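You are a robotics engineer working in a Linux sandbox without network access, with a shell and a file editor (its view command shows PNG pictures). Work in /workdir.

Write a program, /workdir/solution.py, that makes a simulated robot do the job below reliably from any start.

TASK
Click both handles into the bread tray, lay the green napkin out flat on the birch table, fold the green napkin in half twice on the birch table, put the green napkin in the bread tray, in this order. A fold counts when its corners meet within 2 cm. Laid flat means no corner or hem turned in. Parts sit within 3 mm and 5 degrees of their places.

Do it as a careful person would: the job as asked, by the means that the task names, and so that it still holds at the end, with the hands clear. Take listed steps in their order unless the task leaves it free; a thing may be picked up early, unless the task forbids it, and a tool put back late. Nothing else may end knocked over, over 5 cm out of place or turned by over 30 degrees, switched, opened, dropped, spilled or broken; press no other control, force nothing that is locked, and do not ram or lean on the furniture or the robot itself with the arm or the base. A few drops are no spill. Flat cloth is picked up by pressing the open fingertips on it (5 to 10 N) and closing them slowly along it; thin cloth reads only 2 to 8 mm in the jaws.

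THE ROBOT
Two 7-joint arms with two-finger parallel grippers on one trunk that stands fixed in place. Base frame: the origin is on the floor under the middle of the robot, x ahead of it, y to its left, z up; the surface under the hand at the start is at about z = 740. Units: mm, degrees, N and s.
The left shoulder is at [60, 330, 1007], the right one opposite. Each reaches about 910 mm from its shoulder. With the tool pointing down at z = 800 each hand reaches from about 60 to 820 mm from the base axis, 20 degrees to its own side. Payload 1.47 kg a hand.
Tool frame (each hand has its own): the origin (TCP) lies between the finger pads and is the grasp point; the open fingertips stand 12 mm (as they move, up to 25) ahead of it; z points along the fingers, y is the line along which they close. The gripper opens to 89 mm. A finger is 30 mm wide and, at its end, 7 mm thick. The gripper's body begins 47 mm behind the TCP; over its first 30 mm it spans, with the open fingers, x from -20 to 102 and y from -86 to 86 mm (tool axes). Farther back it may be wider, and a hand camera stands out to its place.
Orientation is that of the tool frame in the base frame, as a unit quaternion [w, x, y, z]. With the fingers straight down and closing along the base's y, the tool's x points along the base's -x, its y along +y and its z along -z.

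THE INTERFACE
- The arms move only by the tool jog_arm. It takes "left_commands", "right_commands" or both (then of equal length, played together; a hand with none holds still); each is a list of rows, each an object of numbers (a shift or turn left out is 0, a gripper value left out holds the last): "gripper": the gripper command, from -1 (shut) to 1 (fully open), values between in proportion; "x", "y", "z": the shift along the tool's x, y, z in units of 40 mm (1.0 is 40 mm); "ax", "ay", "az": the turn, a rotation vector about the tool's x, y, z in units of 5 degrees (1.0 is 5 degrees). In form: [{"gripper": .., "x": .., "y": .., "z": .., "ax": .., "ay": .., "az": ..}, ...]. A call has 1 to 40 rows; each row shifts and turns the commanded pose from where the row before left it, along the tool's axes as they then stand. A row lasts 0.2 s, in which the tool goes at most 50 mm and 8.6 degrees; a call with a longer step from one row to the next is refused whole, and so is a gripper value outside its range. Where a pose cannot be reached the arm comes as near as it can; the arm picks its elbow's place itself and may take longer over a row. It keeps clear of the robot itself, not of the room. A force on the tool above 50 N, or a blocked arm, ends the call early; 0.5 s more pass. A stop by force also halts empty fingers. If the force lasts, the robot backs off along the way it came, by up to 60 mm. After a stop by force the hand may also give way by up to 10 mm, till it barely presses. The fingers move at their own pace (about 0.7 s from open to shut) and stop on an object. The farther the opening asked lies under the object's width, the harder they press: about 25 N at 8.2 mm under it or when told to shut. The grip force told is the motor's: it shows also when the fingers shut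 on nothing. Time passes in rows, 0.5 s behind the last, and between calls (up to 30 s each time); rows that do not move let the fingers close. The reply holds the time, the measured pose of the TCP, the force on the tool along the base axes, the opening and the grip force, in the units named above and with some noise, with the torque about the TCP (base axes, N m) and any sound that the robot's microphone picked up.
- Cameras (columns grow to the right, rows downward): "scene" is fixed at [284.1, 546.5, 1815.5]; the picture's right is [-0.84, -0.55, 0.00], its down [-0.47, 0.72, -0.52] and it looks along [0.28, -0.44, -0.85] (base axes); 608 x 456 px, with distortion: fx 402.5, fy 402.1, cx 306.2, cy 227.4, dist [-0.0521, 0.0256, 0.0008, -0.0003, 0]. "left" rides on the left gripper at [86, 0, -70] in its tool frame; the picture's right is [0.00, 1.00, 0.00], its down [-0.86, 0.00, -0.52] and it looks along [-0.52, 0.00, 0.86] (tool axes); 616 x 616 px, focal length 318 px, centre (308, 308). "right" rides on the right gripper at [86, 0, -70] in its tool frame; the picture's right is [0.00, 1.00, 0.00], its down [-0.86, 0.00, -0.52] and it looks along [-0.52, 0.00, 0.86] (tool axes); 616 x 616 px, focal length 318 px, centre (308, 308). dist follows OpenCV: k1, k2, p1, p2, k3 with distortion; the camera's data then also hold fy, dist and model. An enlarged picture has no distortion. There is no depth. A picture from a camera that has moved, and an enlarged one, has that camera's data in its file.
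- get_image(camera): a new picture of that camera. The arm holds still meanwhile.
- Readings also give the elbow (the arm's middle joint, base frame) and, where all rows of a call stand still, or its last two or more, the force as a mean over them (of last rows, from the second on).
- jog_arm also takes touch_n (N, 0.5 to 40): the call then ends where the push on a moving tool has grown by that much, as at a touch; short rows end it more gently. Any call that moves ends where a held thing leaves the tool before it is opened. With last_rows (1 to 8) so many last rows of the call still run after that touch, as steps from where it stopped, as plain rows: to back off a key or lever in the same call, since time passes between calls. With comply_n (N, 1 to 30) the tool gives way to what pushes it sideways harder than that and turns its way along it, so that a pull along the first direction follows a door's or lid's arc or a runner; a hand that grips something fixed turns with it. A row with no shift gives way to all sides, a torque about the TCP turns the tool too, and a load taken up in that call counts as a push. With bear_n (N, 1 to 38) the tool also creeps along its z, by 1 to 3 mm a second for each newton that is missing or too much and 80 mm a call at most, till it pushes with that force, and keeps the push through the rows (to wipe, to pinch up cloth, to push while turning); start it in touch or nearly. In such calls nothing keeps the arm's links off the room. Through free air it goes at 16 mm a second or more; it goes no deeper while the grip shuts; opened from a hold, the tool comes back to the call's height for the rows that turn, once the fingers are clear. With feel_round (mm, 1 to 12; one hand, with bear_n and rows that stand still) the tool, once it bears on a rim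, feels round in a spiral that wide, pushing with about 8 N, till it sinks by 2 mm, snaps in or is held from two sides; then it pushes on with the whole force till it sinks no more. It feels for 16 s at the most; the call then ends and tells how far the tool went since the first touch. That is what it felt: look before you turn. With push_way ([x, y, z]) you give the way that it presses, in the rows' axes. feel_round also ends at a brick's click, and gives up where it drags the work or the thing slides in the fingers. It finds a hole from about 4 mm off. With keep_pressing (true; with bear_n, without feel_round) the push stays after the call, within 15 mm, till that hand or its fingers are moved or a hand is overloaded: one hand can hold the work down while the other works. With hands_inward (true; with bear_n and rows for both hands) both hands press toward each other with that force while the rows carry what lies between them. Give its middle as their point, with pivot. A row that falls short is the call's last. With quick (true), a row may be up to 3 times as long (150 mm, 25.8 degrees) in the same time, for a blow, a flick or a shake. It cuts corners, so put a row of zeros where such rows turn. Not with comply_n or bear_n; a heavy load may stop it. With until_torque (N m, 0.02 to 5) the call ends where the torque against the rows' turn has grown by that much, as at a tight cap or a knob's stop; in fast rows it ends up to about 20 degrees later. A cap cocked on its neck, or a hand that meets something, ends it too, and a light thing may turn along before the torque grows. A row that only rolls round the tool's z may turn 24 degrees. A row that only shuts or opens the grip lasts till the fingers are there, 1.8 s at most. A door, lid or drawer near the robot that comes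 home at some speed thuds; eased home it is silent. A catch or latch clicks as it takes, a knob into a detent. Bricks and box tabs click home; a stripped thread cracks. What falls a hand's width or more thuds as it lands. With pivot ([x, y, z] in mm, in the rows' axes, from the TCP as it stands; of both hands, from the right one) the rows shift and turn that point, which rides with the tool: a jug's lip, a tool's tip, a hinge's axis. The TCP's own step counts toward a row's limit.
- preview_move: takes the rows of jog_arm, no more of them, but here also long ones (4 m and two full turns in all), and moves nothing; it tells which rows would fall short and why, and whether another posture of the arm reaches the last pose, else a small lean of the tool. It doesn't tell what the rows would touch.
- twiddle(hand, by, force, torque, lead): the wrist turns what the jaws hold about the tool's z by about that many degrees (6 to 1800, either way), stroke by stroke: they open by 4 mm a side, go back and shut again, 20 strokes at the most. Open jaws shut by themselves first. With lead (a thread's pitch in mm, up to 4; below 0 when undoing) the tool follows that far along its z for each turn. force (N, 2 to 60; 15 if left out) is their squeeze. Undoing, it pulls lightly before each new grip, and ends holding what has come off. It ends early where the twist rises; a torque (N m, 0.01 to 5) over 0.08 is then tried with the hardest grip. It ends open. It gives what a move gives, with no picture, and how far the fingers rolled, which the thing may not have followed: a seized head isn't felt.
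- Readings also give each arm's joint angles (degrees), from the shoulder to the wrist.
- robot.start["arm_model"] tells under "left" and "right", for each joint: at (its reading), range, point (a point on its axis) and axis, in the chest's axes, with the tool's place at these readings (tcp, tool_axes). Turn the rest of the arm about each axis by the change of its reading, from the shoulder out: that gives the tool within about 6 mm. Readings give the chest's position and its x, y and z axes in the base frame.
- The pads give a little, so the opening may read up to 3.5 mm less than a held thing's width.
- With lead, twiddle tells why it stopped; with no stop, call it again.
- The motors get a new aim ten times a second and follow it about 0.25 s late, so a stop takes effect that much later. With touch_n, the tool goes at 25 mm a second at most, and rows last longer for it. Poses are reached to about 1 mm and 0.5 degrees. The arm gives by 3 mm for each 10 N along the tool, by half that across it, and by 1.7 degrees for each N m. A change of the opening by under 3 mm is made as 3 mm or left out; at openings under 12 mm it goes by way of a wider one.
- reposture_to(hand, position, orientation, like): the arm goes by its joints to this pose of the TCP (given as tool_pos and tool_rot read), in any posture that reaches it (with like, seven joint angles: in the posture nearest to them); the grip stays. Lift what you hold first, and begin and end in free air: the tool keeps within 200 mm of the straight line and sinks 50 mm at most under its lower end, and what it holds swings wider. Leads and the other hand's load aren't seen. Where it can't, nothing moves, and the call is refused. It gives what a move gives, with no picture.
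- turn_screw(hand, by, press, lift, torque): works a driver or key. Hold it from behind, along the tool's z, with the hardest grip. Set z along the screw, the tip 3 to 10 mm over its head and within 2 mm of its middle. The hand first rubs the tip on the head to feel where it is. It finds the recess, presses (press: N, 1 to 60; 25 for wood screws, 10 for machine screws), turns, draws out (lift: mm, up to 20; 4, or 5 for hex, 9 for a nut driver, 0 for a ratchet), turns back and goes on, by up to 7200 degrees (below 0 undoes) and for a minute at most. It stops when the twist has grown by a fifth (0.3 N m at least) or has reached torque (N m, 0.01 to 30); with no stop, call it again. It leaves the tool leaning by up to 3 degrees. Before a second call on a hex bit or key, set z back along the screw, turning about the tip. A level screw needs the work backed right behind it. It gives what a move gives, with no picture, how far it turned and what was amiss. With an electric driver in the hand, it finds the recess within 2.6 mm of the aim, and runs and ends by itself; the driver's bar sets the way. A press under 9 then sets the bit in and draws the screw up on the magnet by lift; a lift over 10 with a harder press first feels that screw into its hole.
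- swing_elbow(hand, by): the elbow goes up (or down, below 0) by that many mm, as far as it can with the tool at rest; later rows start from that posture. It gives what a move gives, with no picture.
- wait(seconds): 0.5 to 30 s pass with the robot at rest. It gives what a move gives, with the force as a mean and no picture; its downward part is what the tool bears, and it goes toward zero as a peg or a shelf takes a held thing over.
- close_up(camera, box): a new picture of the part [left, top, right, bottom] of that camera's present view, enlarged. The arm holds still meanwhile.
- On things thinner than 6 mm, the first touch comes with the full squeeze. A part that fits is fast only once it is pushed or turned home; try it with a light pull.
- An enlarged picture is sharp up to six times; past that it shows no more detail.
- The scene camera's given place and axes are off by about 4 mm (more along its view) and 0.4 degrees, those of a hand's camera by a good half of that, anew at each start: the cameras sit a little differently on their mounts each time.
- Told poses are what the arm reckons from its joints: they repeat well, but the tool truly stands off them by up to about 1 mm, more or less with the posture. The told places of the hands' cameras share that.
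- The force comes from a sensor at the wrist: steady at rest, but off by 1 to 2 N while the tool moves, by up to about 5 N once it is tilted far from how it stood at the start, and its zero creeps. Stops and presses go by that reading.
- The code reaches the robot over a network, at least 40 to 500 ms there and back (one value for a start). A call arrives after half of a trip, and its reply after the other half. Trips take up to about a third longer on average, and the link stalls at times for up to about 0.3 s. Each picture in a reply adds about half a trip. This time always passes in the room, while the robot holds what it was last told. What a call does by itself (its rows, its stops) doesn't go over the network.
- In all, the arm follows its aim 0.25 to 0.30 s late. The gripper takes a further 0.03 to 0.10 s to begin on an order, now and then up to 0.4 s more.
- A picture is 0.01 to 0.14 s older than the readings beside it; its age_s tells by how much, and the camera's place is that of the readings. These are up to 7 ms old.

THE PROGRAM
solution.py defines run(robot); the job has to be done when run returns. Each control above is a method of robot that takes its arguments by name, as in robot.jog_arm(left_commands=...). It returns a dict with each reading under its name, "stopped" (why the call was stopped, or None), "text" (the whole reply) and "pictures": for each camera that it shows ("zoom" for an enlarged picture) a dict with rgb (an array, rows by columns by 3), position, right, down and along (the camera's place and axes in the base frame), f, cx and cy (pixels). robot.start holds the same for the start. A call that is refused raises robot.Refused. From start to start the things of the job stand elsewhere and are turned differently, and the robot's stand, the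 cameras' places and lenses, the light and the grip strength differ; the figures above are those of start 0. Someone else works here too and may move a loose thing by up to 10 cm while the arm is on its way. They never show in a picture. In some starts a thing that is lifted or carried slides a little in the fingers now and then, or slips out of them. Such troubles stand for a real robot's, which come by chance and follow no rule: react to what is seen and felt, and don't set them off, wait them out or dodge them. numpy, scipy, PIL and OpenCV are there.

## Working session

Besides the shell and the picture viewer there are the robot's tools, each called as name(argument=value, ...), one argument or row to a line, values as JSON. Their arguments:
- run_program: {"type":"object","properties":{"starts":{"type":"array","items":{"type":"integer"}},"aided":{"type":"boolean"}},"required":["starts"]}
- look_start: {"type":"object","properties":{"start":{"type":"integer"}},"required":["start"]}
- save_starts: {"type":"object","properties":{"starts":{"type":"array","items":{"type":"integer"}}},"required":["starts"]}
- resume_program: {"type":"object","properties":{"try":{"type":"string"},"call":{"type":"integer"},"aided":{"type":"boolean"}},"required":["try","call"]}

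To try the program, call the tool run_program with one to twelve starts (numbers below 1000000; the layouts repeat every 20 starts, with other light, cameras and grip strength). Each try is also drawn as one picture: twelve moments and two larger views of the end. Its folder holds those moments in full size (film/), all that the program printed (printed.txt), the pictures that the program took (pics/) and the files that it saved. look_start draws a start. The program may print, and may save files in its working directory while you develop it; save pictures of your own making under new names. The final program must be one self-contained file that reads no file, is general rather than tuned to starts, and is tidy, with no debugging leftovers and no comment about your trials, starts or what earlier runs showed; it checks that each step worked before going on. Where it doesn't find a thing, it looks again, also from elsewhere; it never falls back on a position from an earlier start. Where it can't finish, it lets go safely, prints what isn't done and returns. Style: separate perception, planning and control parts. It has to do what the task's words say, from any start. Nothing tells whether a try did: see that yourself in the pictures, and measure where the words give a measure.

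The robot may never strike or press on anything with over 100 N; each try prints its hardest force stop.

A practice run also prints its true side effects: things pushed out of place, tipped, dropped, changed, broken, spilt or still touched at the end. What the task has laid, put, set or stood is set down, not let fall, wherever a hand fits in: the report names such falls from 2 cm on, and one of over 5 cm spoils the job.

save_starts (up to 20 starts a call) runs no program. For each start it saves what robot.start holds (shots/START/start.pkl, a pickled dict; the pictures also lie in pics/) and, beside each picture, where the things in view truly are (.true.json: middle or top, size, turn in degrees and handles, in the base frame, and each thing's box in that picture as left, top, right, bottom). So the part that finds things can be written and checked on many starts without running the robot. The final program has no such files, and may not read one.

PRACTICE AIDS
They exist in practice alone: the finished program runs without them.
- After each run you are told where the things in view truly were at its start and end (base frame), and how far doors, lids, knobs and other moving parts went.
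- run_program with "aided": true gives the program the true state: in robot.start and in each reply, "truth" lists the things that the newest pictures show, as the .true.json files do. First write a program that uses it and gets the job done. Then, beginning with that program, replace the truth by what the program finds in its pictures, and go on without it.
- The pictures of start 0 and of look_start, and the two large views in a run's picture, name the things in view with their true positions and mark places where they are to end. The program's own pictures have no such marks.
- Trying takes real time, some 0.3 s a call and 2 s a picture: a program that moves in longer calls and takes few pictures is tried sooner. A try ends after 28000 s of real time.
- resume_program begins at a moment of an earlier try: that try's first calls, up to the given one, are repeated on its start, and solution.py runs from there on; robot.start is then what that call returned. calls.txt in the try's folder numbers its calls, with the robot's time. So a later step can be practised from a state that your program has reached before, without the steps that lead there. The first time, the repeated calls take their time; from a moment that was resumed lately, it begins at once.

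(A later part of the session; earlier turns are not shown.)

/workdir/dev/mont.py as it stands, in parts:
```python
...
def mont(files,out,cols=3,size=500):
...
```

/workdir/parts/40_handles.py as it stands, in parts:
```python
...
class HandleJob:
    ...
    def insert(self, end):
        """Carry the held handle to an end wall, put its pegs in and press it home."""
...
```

```bash
cd /workdir; python3 - <<'E'
import sys,glob; sys.path.insert(0,'dev'); from mont import mont
fs=[]
for s in (0,6,7,15):
    f=sorted(glob.glob(f'runs/067_start{s}/c[0-9]*.png')); fs+=f[-6:]
mont(fs,'tmp/m.png',6,300)
E
```

```text
(no output)
```

View /workdir/tmp/m.png

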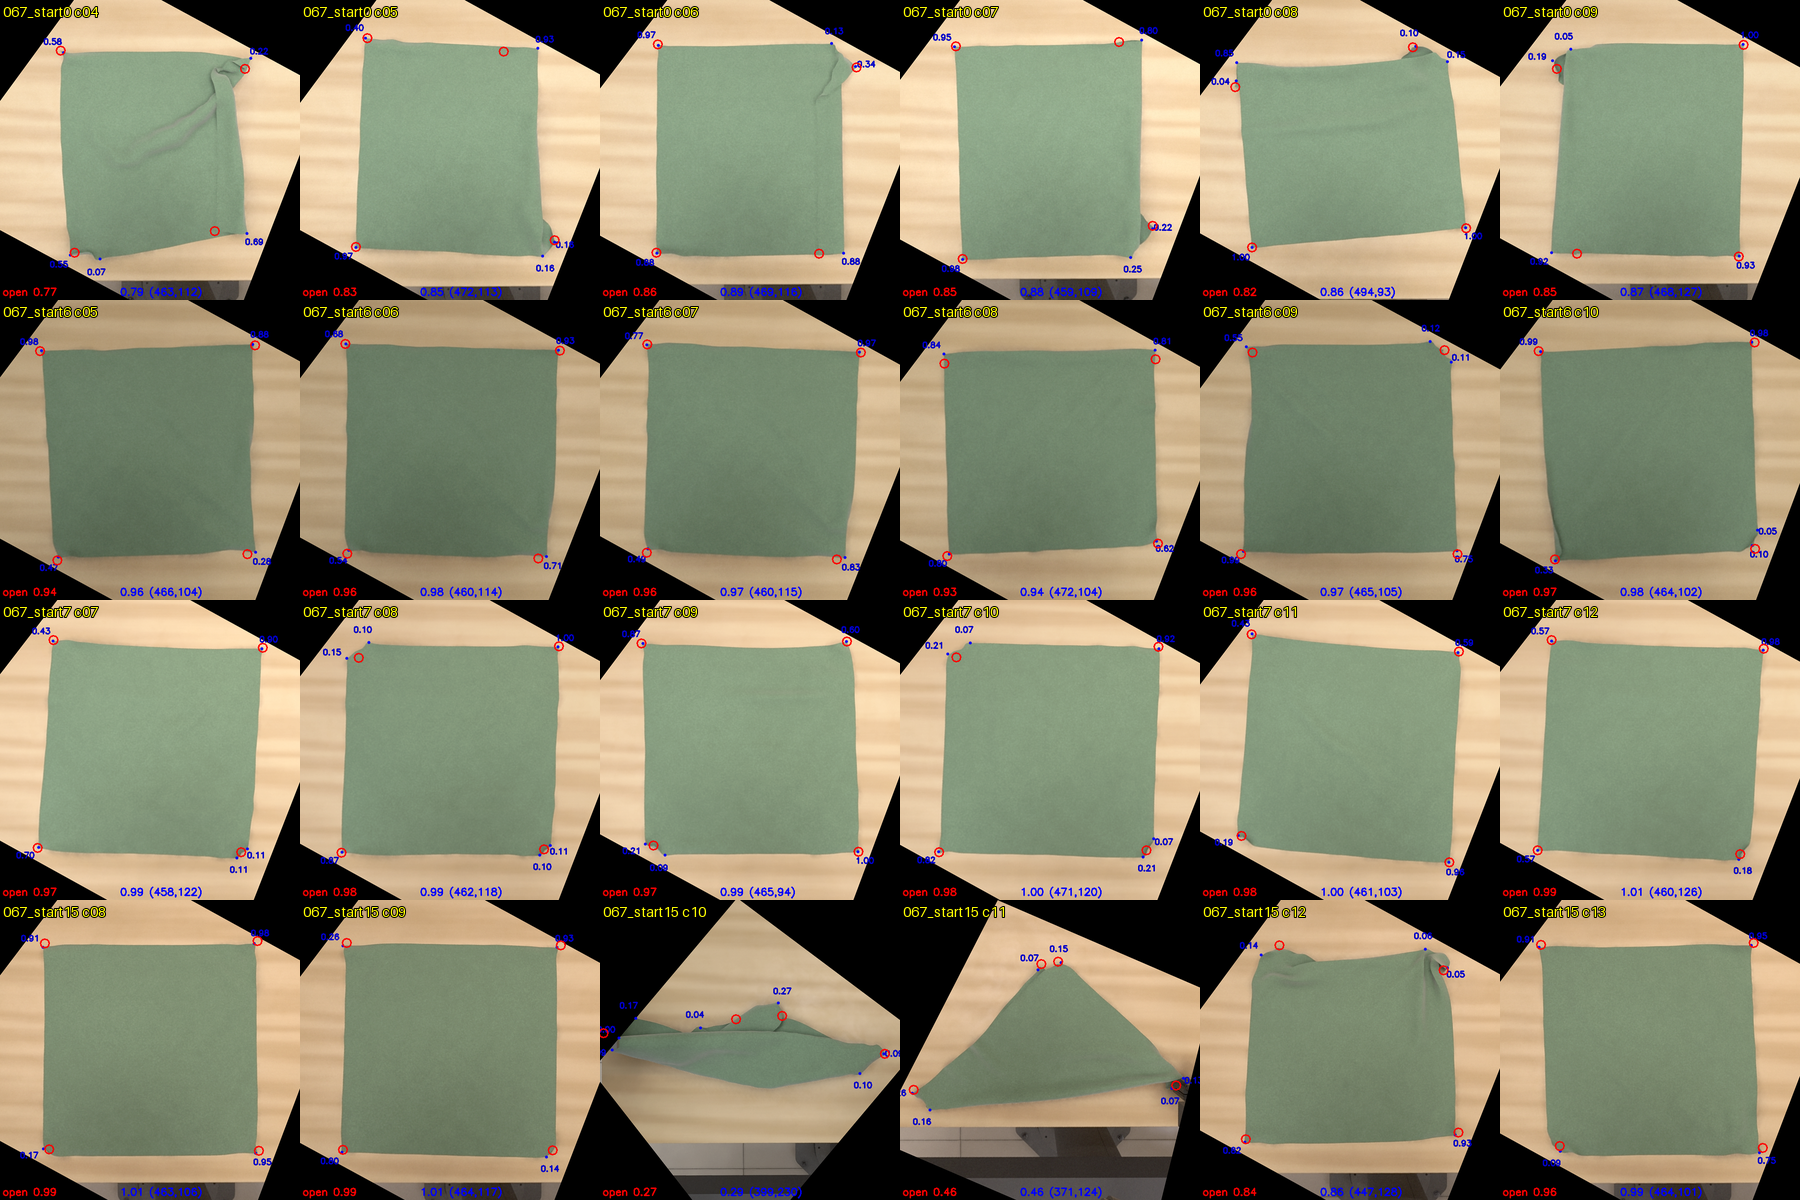

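```bash
cd /workdir; ls runs | grep 067 | tr '\n' ' '; echo; for s in 8 14; do echo "== $s"; awk '/^! flat/{p=1} p' runs/067_start$s/log.txt | grep -vE "^    #" | cut -c1-190; done
```

```text
067_start0 067_start10 067_start11 067_start12 067_start13 067_start14 067_start15 067_start16 067_start17 067_start6 067_start7 067_start8 
== 8
! flat t=366
> corner [632.3 280.6] -> [631.3 280.6] true [[631, -69, 742], [284, -66, 757], [282, 281, 741], [631, 282, 748]]
> corner [280.6 280.4] -> [279.1 281.4] true [[631, -69, 742], [284, -66, 757], [282, 281, 741], [631, 282, 748]]
> pinched True {'l': ([618.0, 251.0], 90, 2.0), 'r': ([292.0, 251.0], 90, 2.0)} jam []
> corner [632.8 -70.5] -> [632.3 -67.5] true [[632, -67, 742], [286, -62, 757], [282, -8, 793], [632, -5, 792]]
> corner [280.3 -73.7] -> [286.3 -68.6] true [[632, -67, 742], [286, -62, 757], [282, -7, 793], [632, -5, 792]]
c09 left area 0.51 true [[636, -75, 741], [286, -84, 755], [290, -86, 756], [637, -60, 759]] 0.51
q  t=428 [[284, -94], [641, -76], [633, 100], [279, 83]] sides [357. 176. 354. 177.] gaps [5. 5. 2. 0.] waves [1. 1. 1. 1.] cr [20. 57. 14. 16.] bulge 18
! fold1 True t=428 [[4,-2,1]] [[1,15,18]]
> corner [279.3  83.3] -> [277.6  87.7] true [[636, -75, 741], [286, -84, 755], [290, -86, 756], [637, -60, 759]]
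> corner [284.4 -93.9] -> [282.3 -91. ] true [[636, -75, 741], [286, -84, 755], [290, -86, 756], [637, -60, 759]]
> pinched True {'l': ([308.0, 76.0], -178, 8.5), 'r': ([312.0, -77.0], -178, 3.6)} jam ['left']
> corner [633.1  99.8] -> [633.  102.3] true [[635, -75, 741], [574, -74, 811], [575, -76, 817], [637, -62, 759]]
> corner [640.9 -75.6] -> [638.  -77.2] true [[635, -75, 741], [574, -74, 812], [575, -75, 817], [637, -62, 759]]
c10 left area 0.27 true [[639, -75, 741], [647, -77, 744], [655, -77, 741], [644, -76, 742]] 0.26
q  t=478 [[474, -85], [657, -80], [652, 99], [469, 92]] sides [183. 179. 182. 177.] gaps [1. 3. 3. 1.] waves [2. 1. 0. 1.] cr [20. 29. 38. 21.] bulge 22
! fold2 True t=478 16 [[8,-2,3],[16,-2,0],[5,-1,1]]
> put_away
> before 16 [[8,-2,3],[16,-2,0],[5,-1,1]] [639, -75, 741] [88.4, 88.8]
> corner [469.4  92.1] -> [471.4  93.2] true [[639, -75, 741], [647, -77, 744], [655, -77, 741], [644, -76, 742]]
> pinched True {'l': ([496.0, 68.0], 137, 3.2)} jam []
> end left 14 [[6,1,3],[14,1,0],[5,-1,2]] [635, -71, 741] [3.2, 88.8]
> corner [474.5 -85.2] -> [477.2 -91.1] true [[633, -70, 741], [639, -69, 744], [647, -68, 741], [637, -70, 743]]
> pinched True {'r': ([499.0, -59.0], -133, 4.0)} jam []
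> end right 14 [[0,-2,3],[13,1,0],[3,-1,1]] [632, -69, 741] [3.2, 4.0]
> lifted 25 [[21,-10,9],[10,-1,-9],[13,6,-2]] [564, -66, 839] [3.2, 3.6]
> laid 23 [[16,-17,0],[-1,-7,-1],[-1,-2,-1]] [303, -486, 753] [3.2, 3.6]
c11 right area 0.26 true [[300, -484, 754], [316, -503, 752], [300, -492, 753], [299, -487, 752]] 0.26
q  t=545 [[294, -500], [474, -522], [509, -359], [337, -313]] sides [182. 167. 178. 191.] gaps [10.  3.  6.  2.] waves [2. 2. 2. 2.] cr [58. 59. 26. 21.] bulge 25
! put True t=545 25 [[16,-19,-2],[0,-8,-1],[-1,-3,-2]]
== 14
! flat t=397
> corner [635.5 283.8] -> [638.5 281.8] true [[636, -69, 741], [289, -75, 753], [287, 280, 746], [639, 280, 741]]
> corner [287.7 277.1] -> [291.2 276.2] true [[636, -69, 741], [289, -75, 753], [287, 280, 746], [639, 280, 741]]
> pinched True {'l': ([626.0, 252.0], 91, 2.0), 'r': ([305.0, 246.0], 91, 2.0)} jam []
> corner [637.3 -67.6] -> [635.2 -62.6] true [[634, -66, 741], [287, -70, 752], [289, -7, 798], [633, -2, 792]]
> corner [288.4 -72.6] -> [285.3 -68.1] true [[634, -66, 741], [287, -70, 752], [289, -7, 798], [633, -2, 792]]
c08 left area 0.51 true [[635, -68, 741], [284, -76, 748], [282, -74, 749], [634, -68, 752]] 0.5
q  t=456 [[282, -74], [639, -69], [635, 109], [284, 98]] sides [357. 178. 351. 172.] gaps [0. 3. 5. 0.] waves [2. 2. 2. 2.] cr [18. 18. 13. 17.] bulge 18
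! fold1 True t=456 [[-2,2,1]] [[-1,0,11]]
> corner [284.1  98.3] -> [284.6  98.3] true [[635, -68, 741], [284, -76, 748], [282, -74, 749], [634, -68, 752]]
> corner [281.5 -73.7] -> [280.5 -78.3] true [[635, -68, 741], [284, -76, 748], [282, -74, 749], [634, -68, 752]]
> pinched True {'l': ([314.0, 85.0], 179, 9.9), 'r': ([311.0, -66.0], 179, 2.9)} jam ['left', 'right']
> corner [634.7 108.9] -> [635.9 101.9] true [[635, -68, 741], [571, -61, 806], [571, -60, 814], [634, -68, 752]]
> corner [639.  -68.6] -> [636.4 -66.7] true [[635, -68, 741], [571, -61, 807], [571, -60, 814], [634, -68, 752]]
c09 left area 0.27 true [[634, -71, 741], [646, -66, 743], [661, -61, 741], [633, -74, 748]] 0.27
q  t=506 [[471, -68], [661, -76], [651, 108], [471, 107]] sides [190. 184. 181. 176.] gaps [-0. 17.  4.  1.] waves [2. 0. 2. 0.] cr [20. 48. 30. 21.] bulge 21
! fold2 False t=506 32 [[12,5,2],[27,10,0],[-1,-3,7]]
Not done: fold the napkin in half twice, put the napkin in the tray (the napkin does not stay folded corner on corner).
```

```bash
cd /workdir; ls -t dev/*.py | head -20 | tr '\n' ' '; echo; ls runs | tail -32 | tr '\n' ' '; echo; for s in 10 11 12 13 16 17; do echo "== $s"; awk '/^! flat/{p=1} p' runs/067_start$s/log.txt | grep -E "^(!|> (before|end|lifted|laid|pinched))" | cut -c1-150; done
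```

```text
dev/mock2.py dev/e41.py dev/e40.py dev/e39.py dev/e38.py dev/shim2.py dev/e36.py dev/e37.py dev/sn.py dev/e35.py dev/e34.py dev/e33.py dev/ed.py dev/e32.py dev/e31.py dev/flaws.py dev/e30.py dev/grips.py dev/zoomc.py dev/x1.py 
050_start5 050_start7 050_start8 050_start9 051_start4 052_start4 053_start4 054_start0 055_start0 056_start2 057_start2 058_start2 059_start2 060_start2 061_start2 062_start2 063_start2 064_start2 065_start2 066_start2 067_start0 067_start10 067_start11 067_start12 067_start13 067_start14 067_start15 067_start16 067_start17 067_start6 067_start7 067_start8 
== 10
! flat t=243
> pinched True {'l': ([622.0, 256.0], 91, 1.9), 'r': ([304.0, 251.0], 91, 1.9)} jam []
! fold1 True t=298 [[-4,-13,-21]] [[4,-3,-14]]
> pinched True {'l': ([321.0, 80.0], -178, 4.3), 'r': ([325.0, -58.0], -178, 2.4)} jam []
! fold2 True t=344 17 [[15,7,0],[3,5,4],[2,6,0]]
> before 17 [[15,7,0],[3,5,4],[2,6,0]] [648, -74, 741] [88.3, 88.8]
> pinched True {'l': ([506.0, 79.0], 136, 2.9)} jam []
> end left 17 [[15,8,0],[2,7,3],[3,6,0]] [649, -75, 741] [2.9, 88.8]
> pinched True {'r': ([508.0, -46.0], -135, 3.1)} jam []
> end right 13 [[11,7,0],[3,5,1],[3,7,0]] [640, -76, 741] [2.9, 3.1]
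> lifted 33 [[-2,-8,-2],[3,-31,11],[-14,-5,9]] [568, -48, 832] [2.9, 2.9]
> laid 44 [[-4,-14,-1],[14,-41,4],[-1,-25,-1]] [344, -424, 750] [2.9, 2.9]
! put True t=404 43 [[-5,-13,-1],[13,-41,4],[-2,-24,-1]]
== 11
! flat t=227
> pinched True {'l': ([624.0, 254.0], 91, 10.8), 'r': ([305.0, 253.0], 91, 2.2)} jam ['left']
! fold1 True t=277 [[-2,-16,0]] [[1,12,-8]]
> pinched True {'l': ([332.0, 81.0], 174, 8.6), 'r': ([320.0, -60.0], 174, 2.9)} jam ['left']
! fold2 False t=318 28 [[-18,17,13],[-10,26,-1],[-12,7,-1]]
== 12
! flat t=346
> pinched True {'l': ([610.0, 256.0], 91, 2.1), 'r': ([287.0, 245.0], 91, 2.1)} jam []
! fold1 True t=397 [[-5,-3,10]] [[3,6,-6]]
> pinched True {'l': ([318.0, 70.0], -179, 1.6), 'r': ([320.0, -65.0], -179, 2.1)} jam []
! fold2 False t=441 [[-10,-5,9]] [[8,5,-5]]
== 13
! flat t=273
> pinched True {'l': ([624.0, 262.0], 88, 1.9), 'r': ([292.0, 276.0], 88, 1.9)} jam []
! fold1 True t=323 [[-3,-1,12]] [[-5,-1,1]]
> pinched True {'l': ([312.0, 99.0], 178, 4.1), 'r': ([307.0, -47.0], 178, 2.4)} jam []
! fold2 True t=368 21 [[-8,-2,-2],[-11,-5,-2],[8,-1,5]]
> before 21 [[-8,-2,-2],[-11,-5,-2],[8,-1,5]] [642, -60, 743] [88.3, 88.8]
> pinched True {'l': ([495.0, 91.0], 134, 2.7)} jam []
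> end left 18 [[-1,-9,-4],[-5,-11,-3],[8,-1,4]] [632, -53, 745] [2.7, 88.8]
> pinched True {'r': ([493.0, -38.0], -136, 2.7)} jam []
> end right 19 [[-2,-8,-3],[-5,-11,-2],[9,0,4]] [629, -55, 744] [2.7, 2.7]
> lifted 26 [[-21,0,-2],[-5,0,-5],[5,0,-7]] [564, -53, 842] [2.7, 2.7]
> laid 21 [[-13,1,17],[-16,-3,1],[-18,1,0]] [358, -513, 749] [2.7, 2.7]
! put True t=425 22 [[-14,2,17],[-17,-2,0],[-18,2,0]]
== 16
! flat t=427
> pinched True {'l': ([622.0, 253.0], 89, 2.1), 'r': ([292.0, 254.0], 89, 2.1)} jam []
! fold1 True t=479 [[-1,4,-9]] [[-5,4,16]]
> pinched True {'l': ([313.0, 79.0], -180, 8.3), 'r': ([312.0, -58.0], -180, 4.4)} jam ['left']
! fold2 False t=519 24 [[2,-1,1],[21,-7,7],[17,-3,16]]
== 17
! flat t=367
> pinched True {'l': ([612.0, 251.0], 89, 2.0), 'r': ([292.0, 256.0], 89, 6.8)} jam ['right']
! fold1 True t=410 [[2,-4,0]] [[-13,23,0]]
> pinched True {'l': ([306.0, 75.0], 178, 2.3), 'r': ([304.0, -79.0], 178, 2.0)} jam []
! fold2 False t=452 40 [[5,26,5],[-14,-4,-8],[-12,-8,-7]]
```

```bash
cd /workdir; for r in 059 060 061 062 063 064 065 066; do for d in runs/${r}_*; do echo "== $d"; grep -E "^(!|> (before|end|lifted|laid|pinched))" $d/log.txt | cut -c1-130 | tail -9; done; done
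```

```text
== runs/059_start2
> pinched False {'l': ([502.0, 68.0], 178, 3.3), 'r': ([495.0, -88.0], 178, 10.7)} jam ['right']
! put False t=397 18 [[-12,-1,14],[-8,-6,-1],[-5,-2,-1]]
== runs/060_start2
> pinched True {'l': ([604.0, 57.0], 45, 3.0)} jam []
> pinched True {'r': ([615.0, -62.0], -45, 2.2)} jam []
== runs/061_start2
> before 21 [[-12,-6,16],[-9,-8,0],[-6,-4,0]] [638, -86, 741] [88.8, 69.6]
> pinched True {'l': ([490.0, 65.0], 134, 2.2)} jam []
> end left 18 [[-12,-2,13],[-8,-10,-1],[-5,-6,-1]] [637, -84, 742] [35.5, 69.6]
! put False t=394 18 [[-12,-2,13],[-8,-10,-1],[-5,-6,-1]]
== runs/062_start2
> before 21 [[-12,-6,16],[-9,-8,0],[-6,-4,0]] [638, -86, 741] [88.8, 69.6]
> pinched True {'l': ([481.0, 58.0], 134, 3.3)} jam []
> end left 18 [[-10,-4,15],[-8,-7,0],[-6,-4,0]] [636, -84, 741] [3.3, 69.6]
> pinched True {'r': ([476.0, -71.0], -136, 3.7)} jam []
> end right 17 [[-11,-4,12],[-7,-5,-1],[-5,-2,-1]] [632, -86, 742] [3.0, 3.7]
> lifted 25 [[14,1,9],[-6,-14,8],[-9,-3,1]] [541, -69, 816] [3.0, 3.3]
> laid 19 [[-7,3,14],[-12,-9,0],[-3,-1,0]] [481, -464, 749] [3.0, 3.3]
! put True t=421 20 [[-7,3,15],[-12,-9,0],[-2,-1,0]]
== runs/063_start2
== runs/064_start2
== runs/065_start2
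== runs/066_start2
> before 21 [[-12,-6,16],[-9,-8,0],[-6,-4,0]] [638, -86, 741] [88.8, 69.6]
> pinched True {'l': ([481.0, 58.0], 134, 3.0)} jam []
> end left 17 [[-10,-2,14],[-8,-7,-1],[-6,-4,-1]] [636, -83, 742] [3.0, 69.6]
> pinched True {'r': ([476.0, -71.0], -136, 4.1)} jam []
> end right 16 [[-9,-2,13],[-7,-5,-1],[-4,-2,-1]] [630, -88, 742] [3.0, 4.1]
> lifted 25 [[15,2,8],[-5,-13,7],[-9,-4,2]] [543, -68, 819] [3.0, 3.7]
> laid 13 [[8,-3,-4],[0,-11,2],[0,-6,2]] [323, -445, 752] [3.0, 3.7]
! put True t=426 13 [[8,-3,-5],[0,-11,2],[-1,-6,2]]
```

```bash
cd /workdir; cut -c1-260 runs/060_start2/log.txt | tail -32; ls runs/060_start2; cat dev/e33.py | head -50
```

```text
    #1 t=366.9 jog_arm  | l [486.4, 37.6, 990.9, 145.8, 12.3, -8.4] F[-0.2, 0.3, -0.3] M[-0.05, -0.04, -0.02] g88.8/0 | r [380.4, -329.5, 1019.7, 190.4, 0.0, -0.2] F[-0.2, -0.2, -0.6] M[0.03, -0.03, 0.01] g69.6/0
c01 left area 0.26 true [[638, -86, 741], [626, -92, 757], [629, -94, 741], [632, -90, 741]] 0.26
q  t=366 [[450, -96], [631, -95], [629, 82], [456, 84]] sides [182. 178. 173. 179.] gaps [3. 5. 1. 5.] waves [1. 3. 1. 2.] cr [18. 57. 19. 22.] bulge 21
    #4 t=370.4 jog_arm  | l [619.5, 72.9, 811.7, 134.8, -0.8, -0.8] F[-0.4, -0.1, -0.2] M[0.01, -0.06, -0.01] g43.7/0
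> corner [629.4  82.5] -> [628.9  82.5] true [[638, -86, 741], [626, -92, 757], [629, -94, 741], [632, -90, 741]]
    #6 t=372.8 jog_arm  | l [620.2, 72.8, 767.1, 135.4, -2.1, -2.2] F[-0.6, -0.2, 0.0] M[0.03, -0.08, 0.0] g43.7/0
    #7 t=376.3 jog_arm {'bear_n': 11.0} | l [615.2, 64.2, 765.0, 135.3, -7.2, -7.7] F[0.6, 3.7, 11.3] M[0.04, -0.07, -0.02] g6.3/2
    #8 t=377.7 jog_arm  | l [612.5, 62.1, 765.2, 135.5, -7.2, -7.9] F[1.1, 0.7, 6.4] M[-0.01, -0.1, 0.01] g5.5/0
    #9 t=379.0 jog_arm  | l [611.5, 61.1, 765.2, 135.5, -7.3, -8.1] F[0.3, -0.0, 6.5] M[-0.04, -0.08, 0.02] g3.0/22
> pinched True {'l': ([604.0, 57.0], 45, 3.0)} jam []
> left 16 [[-8,0,14],[-9,-7,0],[-7,-3,0]] [643, -84, 741] [3.0, 69.6]
    #12 t=382.0 jog_arm  | l [602.1, 72.0, 771.2, 135.6, -0.4, -33.5] F[-0.6, 0.7, -0.2] M[-0.12, -0.08, 0.05] g3.0/23
    #13 t=385.0 jog_arm  | r [621.3, -86.4, 811.2, 225.2, -0.8, 0.5] F[0.2, -0.3, -0.5] M[0.05, 0.02, 0.01] g43.7/0
> corner [631.4 -95.3] -> [640.3 -87.3] true [[643, -82, 741], [635, -82, 755], [634, -90, 741], [636, -86, 741]]
    #15 t=387.4 jog_arm  | r [631.6, -78.8, 767.3, 225.2, -2.4, 2.5] F[-0.4, -0.3, -0.5] M[0.04, -0.06, 0.01] g43.7/0
    #16 t=390.9 jog_arm {'bear_n': 11.0} | r [626.5, -68.9, 766.4, 225.2, -7.2, 8.1] F[3.5, -2.2, 9.5] M[-0.1, 0.03, 0.07] g9.2/2
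    #17 t=392.3 jog_arm  | r [624.8, -68.3, 766.6, 225.2, -7.0, 8.3] F[3.4, -0.6, 6.9] M[-0.06, 0.03, 0.07] g9.2/1
    #18 t=398.3 jog_arm  | r [623.0, -67.0, 766.4, 225.6, -7.4, 8.1] F[0.7, -0.4, 7.5] M[0.05, 0.04, 0.03] g3.0/10
    #19 t=401.0 jog_arm  | r [623.0, -66.3, 767.8, 225.8, -7.4, 8.2] F[-0.1, -0.1, 1.3] M[0.05, 0.01, 0.0] g2.2/18
> pinched True {'r': ([615.0, -62.0], -45, 2.2)} jam []
> right 31 [[-4,-11,28],[-4,-11,-3],[-5,-7,4]] [624, -59, 744] [3.0, 2.2]
    #22 t=407.3 jog_arm  | l [549.0, 69.1, 1005.3, 90.6, -0.1, -34.3] F[-1.0, 0.7, -0.6] M[-0.14, -0.09, 0.08] g3.0/23 | r [549.2, -74.6, 999.2, 270.1, -0.7, 33.7] F[-0.1, -0.3, -0.4] M[0.1, 0.11, 0.05] g2.2/18
> up [] [[0,-24,19],[1,15,-20]] [549, -56, 982] [3.0, 2.2]
    #25 t=412.6 jog_arm  | l [525.2, -325.4, 1002.4, 85.1, 0.0, -37.7] F[-0.2, 0.6, -0.7] M[-0.13, -0.06, 0.07] g3.0/23 | r [513.4, -468.9, 1004.9, 265.3, 3.0, 33.8] F[-0.1, -0.7, -0.7] M[0.1, 0.01, 0.01] g2.2/17
    #26 t=417.9 jog_arm  | l [346.2, -311.6, 796.1, 85.1, -2.9, -34.1] F[-0.9, 0.6, -0.4] M[-0.11, -0.1, 0.1] g3.0/23 | r [333.9, -451.1, 796.9, 264.9, 3.0, 34.0] F[0.1, -1.0, -0.6] M[0.18, 0.03, 0.04] g2.2/18
> down [] [[-3,-24,19],[2,15,-20]] [336, -433, 780] [3.0, 2.2]
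    #29 t=425.2 jog_arm  | l [346.6, -311.5, 796.2, 84.9, -3.0, -34.1] F[-0.6, 0.7, -0.6] M[-0.15, -0.06, 0.05] g26.3/0 | r [334.0, -451.2, 797.0, 264.8, 3.0, 33.9] F[0.0, -0.8, -0.5] M[0.15, 0.04, 0.06] g26.3/0
    #30 t=427.7 jog_arm  | l [349.5, -278.3, 966.2, 85.1, -2.9, -34.1] F[-0.6, 0.7, -0.7] M[-0.14, -0.07, 0.04] g26.3/0 | r [331.1, -485.0, 967.0, 264.8, 3.1, 33.9] F[0.0, -0.5, -0.1] M[0.1, 0.01, 0.02] g26.3/0
> free [] [[-5,-12,-4],[31,6,4]] [295, -454, 753] [26.3, 26.3]
    #31 t=431.4 jog_arm  | l [380.8, 378.9, 1021.5, 170.0, 0.0, 0.1] F[-0.6, -0.2, 0.1] M[0.01, -0.1, -0.02] g26.3/0 | r [346.2, -378.1, 1029.6, 170.5, 14.7, -2.5] F[0.0, -0.3, -0.5] M[0.04, -0.02, 0.02] g88.8/0
c02 right area 0.27 true [[295, -454, 753], [290, -466, 749], [481, -368, 768], [321, -460, 753]] 0.28
q  t=431 [[289, -469], [482, -479], [488, -303], [301, -297]] sides [193. 176. 186. 173.] gaps [3. 2. 0. 4.] waves [1. 1. 1. 2.] cr [ 88. 199.  23. 124.] bulge 219
c01.pkl
c01.png
c02.pkl
c02.png
calls.txt
film
film.png
log.txt
pics
printed.txt
s01_l_pinch.png
s02_r_pinch.png
s03_l_pinch.png
s04_r_pinch.png
s05_l_hang.png
s06_r_hang.png
s07_l_down.png
s08_r_down.png
s09_r_put0.png
s10_r_put3.png
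solution.py


def rel(tag):
    c = np.array(_true()); print("!", tag, _spread(), c[0].tolist(), str((c[1:] - c[0]).tolist()).replace(" ", ""))
def run(robot):
    arms = Arms(robot); tray = Tray(np.array([409., -388.]), direction(85))
    job = NapkinJob(arms, tray); H = job.hands
    job.last_seen = WORK
    quad = Quad(job.survey()); rel("flat")
    for fold in FOLDS:
        job.fold(quad, fold); quad = _Dbg.quad; rel("fold")
```

```bash
cd /workdir; python3 - <<'E'
import sys,glob; sys.path.insert(0,'dev'); from mont import mont
fs=[]
for s in ('067_start8','067_start10','067_start13','066_start2'):
    fs+=sorted(glob.glob(f'runs/{s}/c[0-9]*.png'))[-1:]
fs+=sorted(glob.glob('runs/060_start2/s0[1-8]*.png'))
mont(fs,'tmp/m.png',4,400)
E
```

```text
(no output)
```

View /workdir/tmp/m.png

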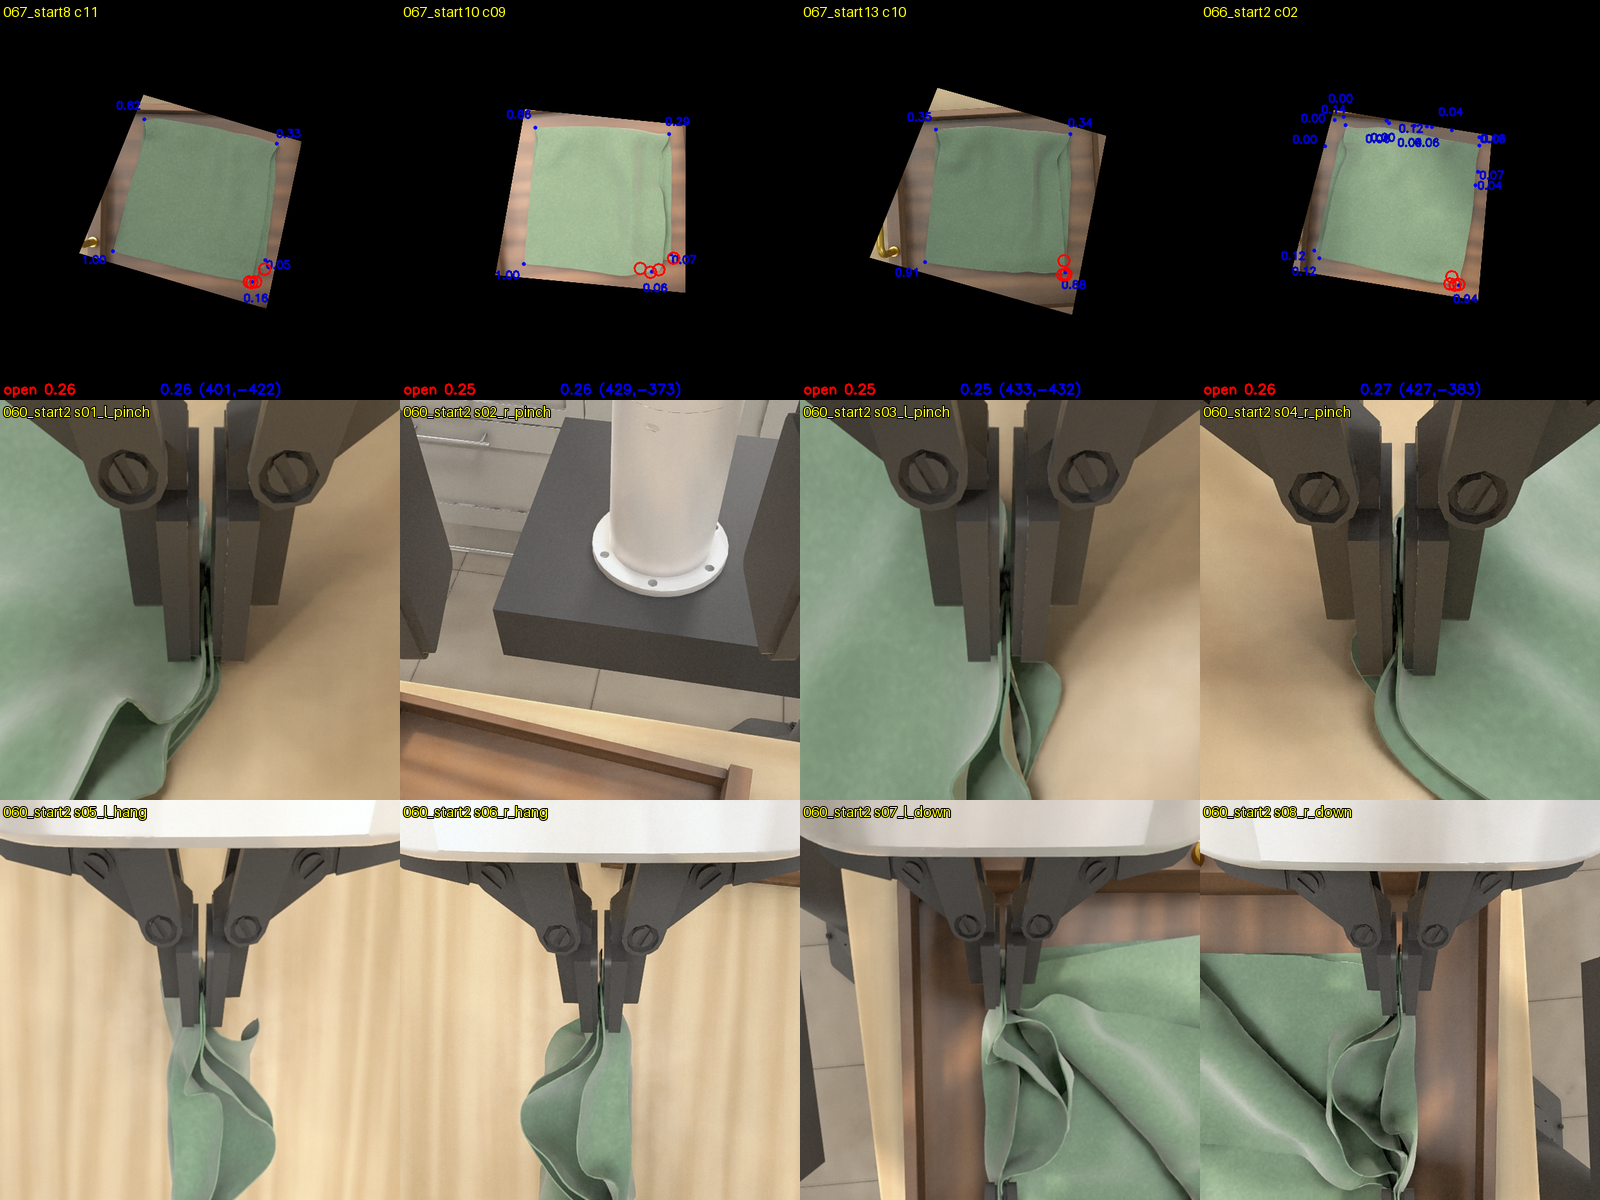

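```bash
cd /workdir; awk '/^! flat/{p=1} /put_away/{p=0} p' runs/067_start8/log.txt | sed -e 's/ M\[[^]]*\]//g' -e 's/jog_arm//' | cut -c1-215
```

```text
! flat t=366
    #154 t=374.1   | l [619.7, 271.0, 807.8, 179.7, 0.1, -0.8] F[0.6, 0.1, 0.2] g39.6/0 | r [294.0, 271.2, 809.3, 359.9, 0.1, -1.0] F[-0.1, 0.5, 0.0] g40.4/0
> corner [632.3 280.6] -> [631.3 280.6] true [[631, -69, 742], [284, -66, 757], [282, 281, 741], [631, 282, 748]]
> corner [280.6 280.4] -> [279.1 281.4] true [[631, -69, 742], [284, -66, 757], [282, 281, 741], [631, 282, 748]]
    #157 t=377.2   | l [618.7, 269.2, 769.3, 180.1, 0.0, -1.4] F[0.2, 0.3, 0.6] g39.6/0 | r [291.5, 270.9, 768.9, 359.9, 0.1, -0.9] F[-0.2, 0.5, 0.1] g40.4/0
    #158 t=385.8  {'bear_n': 11.0} | l [622.2, 256.2, 765.1, 180.3, 0.4, -3.1] F[0.1, 1.2, 10.9] g8.8/0 | r [292.0, 259.6, 765.8, 360.1, 0.1, -2.3] F[-1.4, -2.1, 11.2] g8.1/1
    #159 t=387.3   | l [622.1, 256.3, 765.1, 180.3, 0.4, -3.1] F[2.0, 0.8, 7.0] g8.8/0 | r [292.0, 259.2, 765.8, 360.1, 0.1, -2.3] F[-0.6, -0.1, 6.9] g7.5/0
    #160 t=393.2   | l [621.1, 255.7, 765.0, 180.2, 0.5, -3.0] F[1.3, 0.0, 5.9] g2.0/12 | r [292.4, 258.4, 765.6, 360.0, 0.0, -2.6] F[-0.5, -1.4, 7.0] g2.0/19
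    #161 t=395.8   | l [621.0, 255.5, 765.3, 180.2, 0.5, -3.0] F[0.4, -0.0, 1.1] g2.0/25
> pinched True {'l': ([618.0, 251.0], 90, 2.0), 'r': ([292.0, 251.0], 90, 2.0)} jam []
    #162 t=397.7   | l [618.9, 194.9, 832.4, 180.3, -0.5, 0.1] F[0.3, 0.2, 0.3] g2.0/26 | r [291.8, 195.0, 832.7, 360.2, 0.0, -0.2] F[-0.5, 0.2, -0.3] g2.0/20
    #165 t=402.4   | l [620.0, -5.6, 816.9, 180.3, -0.1, -0.0] F[0.4, -0.6, 0.4] g2.0/26 | r [292.2, -8.0, 817.5, 360.6, -0.0, 0.1] F[-0.3, 0.2, -0.1] g2.0/20
> corner [632.8 -70.5] -> [632.3 -67.5] true [[632, -67, 742], [286, -62, 757], [282, -8, 793], [632, -5, 792]]
> corner [280.3 -73.7] -> [286.3 -68.6] true [[632, -67, 742], [286, -62, 757], [282, -7, 793], [632, -5, 792]]
    #168 t=405.5   | l [623.3, -31.6, 786.8, 180.3, -0.1, -0.0] F[0.0, 0.2, 0.0] g2.0/26 | r [295.2, -31.8, 786.4, 360.1, -0.1, 0.1] F[-0.3, 0.3, 0.1] g2.0/19
    #169 t=407.8   | l [623.3, -53.0, 785.2, 180.3, 0.0, -0.1] F[0.3, 0.0, 0.3] g45.6/0 | r [296.1, -53.7, 785.1, 360.2, -0.0, 0.2] F[-0.1, 0.2, 0.4] g46.0/0
    #170 t=409.4   | l [622.9, -67.6, 813.8, 180.3, 0.0, -0.1] F[-0.2, -0.2, -0.1] g45.6/0 | r [296.5, -66.9, 814.5, 360.2, -0.0, 0.2] F[0.1, 0.3, 0.4] g46.0/0
    #171 t=412.2   | l [624.0, -7.3, 771.3, 180.2, 0.1, -3.8] F[-0.3, -0.2, 0.7] g3.2/0 | r [294.7, -8.0, 770.2, 360.0, 0.0, -3.8] F[0.1, 0.1, 0.2] g2.0/0
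    #172 t=414.5  {'bear_n': 5} | l [624.7, -7.9, 766.2, 180.2, 0.4, -3.8] F[-0.3, 0.4, 3.4] g3.2/0 | r [294.8, -7.5, 766.4, 360.1, 0.1, -3.7] F[-0.5, -0.1, 4.1] g2.0/0
    #173 t=416.2   | l [624.0, -12.0, 766.8, 180.2, 0.6, -3.9] F[0.1, -0.5, 4.6] g8.1/0 | r [295.3, -11.0, 767.1, 360.0, 0.2, -3.6] F[-0.3, -0.3, 3.6] g8.5/0
    #174 t=420.6  {'bear_n': 6} | l [624.1, -47.9, 757.1, 180.1, 0.2, -0.3] F[0.3, -0.2, 3.3] g80.0/0 | r [294.1, -48.2, 758.2, 360.1, 0.2, -0.5] F[-0.2, 0.2, 1.2] g79.6/0
    #175 t=422.8   | l [623.9, -47.6, 844.0, 180.2, 0.1, -0.5] F[0.0, -0.3, 0.5] g79.6/0 | r [294.8, -48.5, 848.4, 360.0, 0.0, -0.7] F[-0.1, 0.3, 0.0] g79.6/0
    #176 t=428.9   | l [407.0, 60.0, 1133.2, 142.0, 11.8, -9.4] F[0.4, -0.3, 0.7] g88.4/0 | r [380.0, -330.0, 1019.9, 190.0, 0.1, -0.2] F[0.0, 0.0, 0.2] g79.6/0
c09 left area 0.51 true [[636, -75, 741], [286, -84, 755], [290, -86, 756], [637, -60, 759]] 0.51
q  t=428 [[284, -94], [641, -76], [633, 100], [279, 83]] sides [357. 176. 354. 177.] gaps [5. 5. 2. 0.] waves [1. 1. 1. 1.] cr [20. 57. 14. 16.] bulge 18
! fold1 True t=428 [[4,-2,1]] [[1,15,18]]
    #181 t=437.4   | l [288.2, 70.5, 808.6, 271.6, 2.0, 0.3] F[0.0, -0.3, 0.9] g40.4/0 | r [292.7, -80.0, 808.8, 91.8, 1.5, 0.1] F[0.1, 0.4, 0.0] g39.6/0
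> corner [279.3  83.3] -> [277.6  87.7] true [[636, -75, 741], [286, -84, 755], [290, -86, 756], [637, -60, 759]]
> corner [284.4 -93.9] -> [282.3 -91. ] true [[636, -75, 741], [286, -84, 755], [290, -86, 756], [637, -60, 759]]
    #184 t=440.5   | l [289.0, 75.2, 768.1, 271.6, 1.9, -0.2] F[0.1, 0.3, 0.5] g40.4/0 | r [293.3, -77.2, 768.4, 91.7, 2.1, 0.0] F[-0.3, 0.4, 0.3] g39.6/0
    #185 t=444.2  {'bear_n': 11.0} | l [301.5, 75.4, 766.5, 271.9, 5.3, 0.1] F[-2.8, 1.4, 6.3] g11.2/8 | r [305.4, -77.2, 767.3, 91.7, 6.0, 0.4] F[-2.6, -0.4, 6.4] g8.1/1
    #186 t=445.8   | l [301.6, 75.2, 768.1, 271.9, 5.3, 0.1] F[0.0, 0.3, 0.7] g11.2/9 | r [305.4, -77.3, 769.3, 91.8, 6.0, 0.4] F[-0.2, 0.3, 0.3] g8.1/0
    #187 t=447.7   | l [301.5, 75.2, 768.2, 271.9, 5.5, 0.1] F[0.0, 0.2, 0.7] g8.5/28 | r [306.6, -76.7, 771.5, 91.6, 6.3, 0.4] F[-0.2, -0.8, 5.3] g3.6/22
> pinched True {'l': ([308.0, 76.0], -178, 8.5), 'r': ([312.0, -77.0], -178, 3.6)} jam ['left']
    #188 t=449.6   | l [364.0, 77.8, 838.5, 271.9, 0.1, -0.2] F[0.1, -0.2, 0.6] g8.8/28 | r [368.4, -74.4, 835.4, 91.8, -0.5, -0.2] F[-0.1, 0.3, 0.1] g2.0/17
    #191 t=454.3   | l [566.7, 84.9, 817.0, 272.3, -0.3, -0.0] F[-0.1, 0.0, 0.6] g8.8/28 | r [574.0, -65.2, 818.5, 92.3, -0.0, 0.2] F[0.0, 0.4, 0.3] g2.0/18
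> corner [633.1  99.8] -> [633.  102.3] true [[635, -75, 741], [574, -74, 811], [575, -76, 817], [637, -62, 759]]
> corner [640.9 -75.6] -> [638.  -77.2] true [[635, -75, 741], [574, -74, 812], [575, -75, 817], [637, -62, 759]]
    #194 t=457.4   | l [597.1, 85.7, 786.8, 271.6, 0.3, 0.3] F[0.0, -0.4, 0.9] g8.8/28 | r [600.9, -65.9, 786.3, 91.8, -0.1, 0.1] F[-0.3, 0.5, 0.5] g2.0/17
    #195 t=459.8   | l [618.5, 86.8, 785.4, 271.6, 0.1, 0.2] F[-0.1, 0.3, 1.0] g45.6/0 | r [622.8, -65.0, 785.5, 91.9, 0.2, 0.0] F[-0.0, 0.2, 0.0] g45.6/0
    #196 t=461.3   | l [632.9, 87.2, 815.1, 271.6, 0.1, 0.2] F[0.0, 0.1, 0.9] g45.6/0 | r [636.9, -64.8, 814.6, 91.9, 0.3, 0.0] F[0.0, 0.3, 0.2] g45.6/0
    #197 t=464.0   | l [572.6, 84.7, 770.6, 271.7, 3.6, 0.1] F[0.4, 0.5, 1.0] g3.2/0 | r [576.2, -66.1, 771.3, 91.4, 3.5, -0.2] F[-0.1, 0.5, 0.1] g3.6/0
    #198 t=466.4  {'bear_n': 5} | l [573.7, 84.4, 766.7, 271.7, 3.9, 0.1] F[-0.2, 0.9, 3.1] g3.2/0 | r [577.1, -65.8, 768.0, 91.4, 3.7, -0.1] F[-0.6, 0.2, 3.8] g3.2/0
    #199 t=468.1   | l [577.5, 84.5, 767.3, 271.7, 4.1, -0.1] F[0.2, 0.2, 4.0] g8.5/0 | r [581.3, -65.9, 768.5, 91.3, 3.5, 0.1] F[-0.0, 0.1, 4.0] g8.8/0
    #200 t=472.4  {'bear_n': 6} | l [613.3, 85.8, 758.0, 271.8, 0.7, -0.3] F[0.0, 0.0, 2.6] g79.6/1 | r [617.1, -65.2, 759.1, 91.1, 0.3, 0.2] F[0.0, 0.7, 2.8] g79.6/0
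    #201 t=473.8   | l [611.9, 85.8, 846.6, 271.8, 0.7, -0.2] F[-0.3, 0.5, 0.6] g79.6/0 | r [615.8, -64.6, 846.7, 91.2, 0.2, 0.2] F[-0.6, 0.7, -0.2] g79.2/0
    #202 t=478.1   | l [494.1, 43.2, 991.8, 146.2, 12.4, -8.1] F[0.2, -0.7, 0.8] g88.4/0 | r [380.9, -330.2, 1021.8, 190.0, 0.0, -0.2] F[-0.2, 0.4, 0.2] g79.2/0
c10 left area 0.27 true [[639, -75, 741], [647, -77, 744], [655, -77, 741], [644, -76, 742]] 0.26
q  t=478 [[474, -85], [657, -80], [652, 99], [469, 92]] sides [183. 179. 182. 177.] gaps [1. 3. 3. 1.] waves [2. 1. 0. 1.] cr [20. 29. 38. 21.] bulge 22
! fold2 True t=478 16 [[8,-2,3],[16,-2,0],[5,-1,1]]
    #206 t=482.4   | r [393.6, -425.1, 1110.5, 179.9, 15.1, -0.1] F[-0.4, 0.5, 0.0] g88.8/0
```

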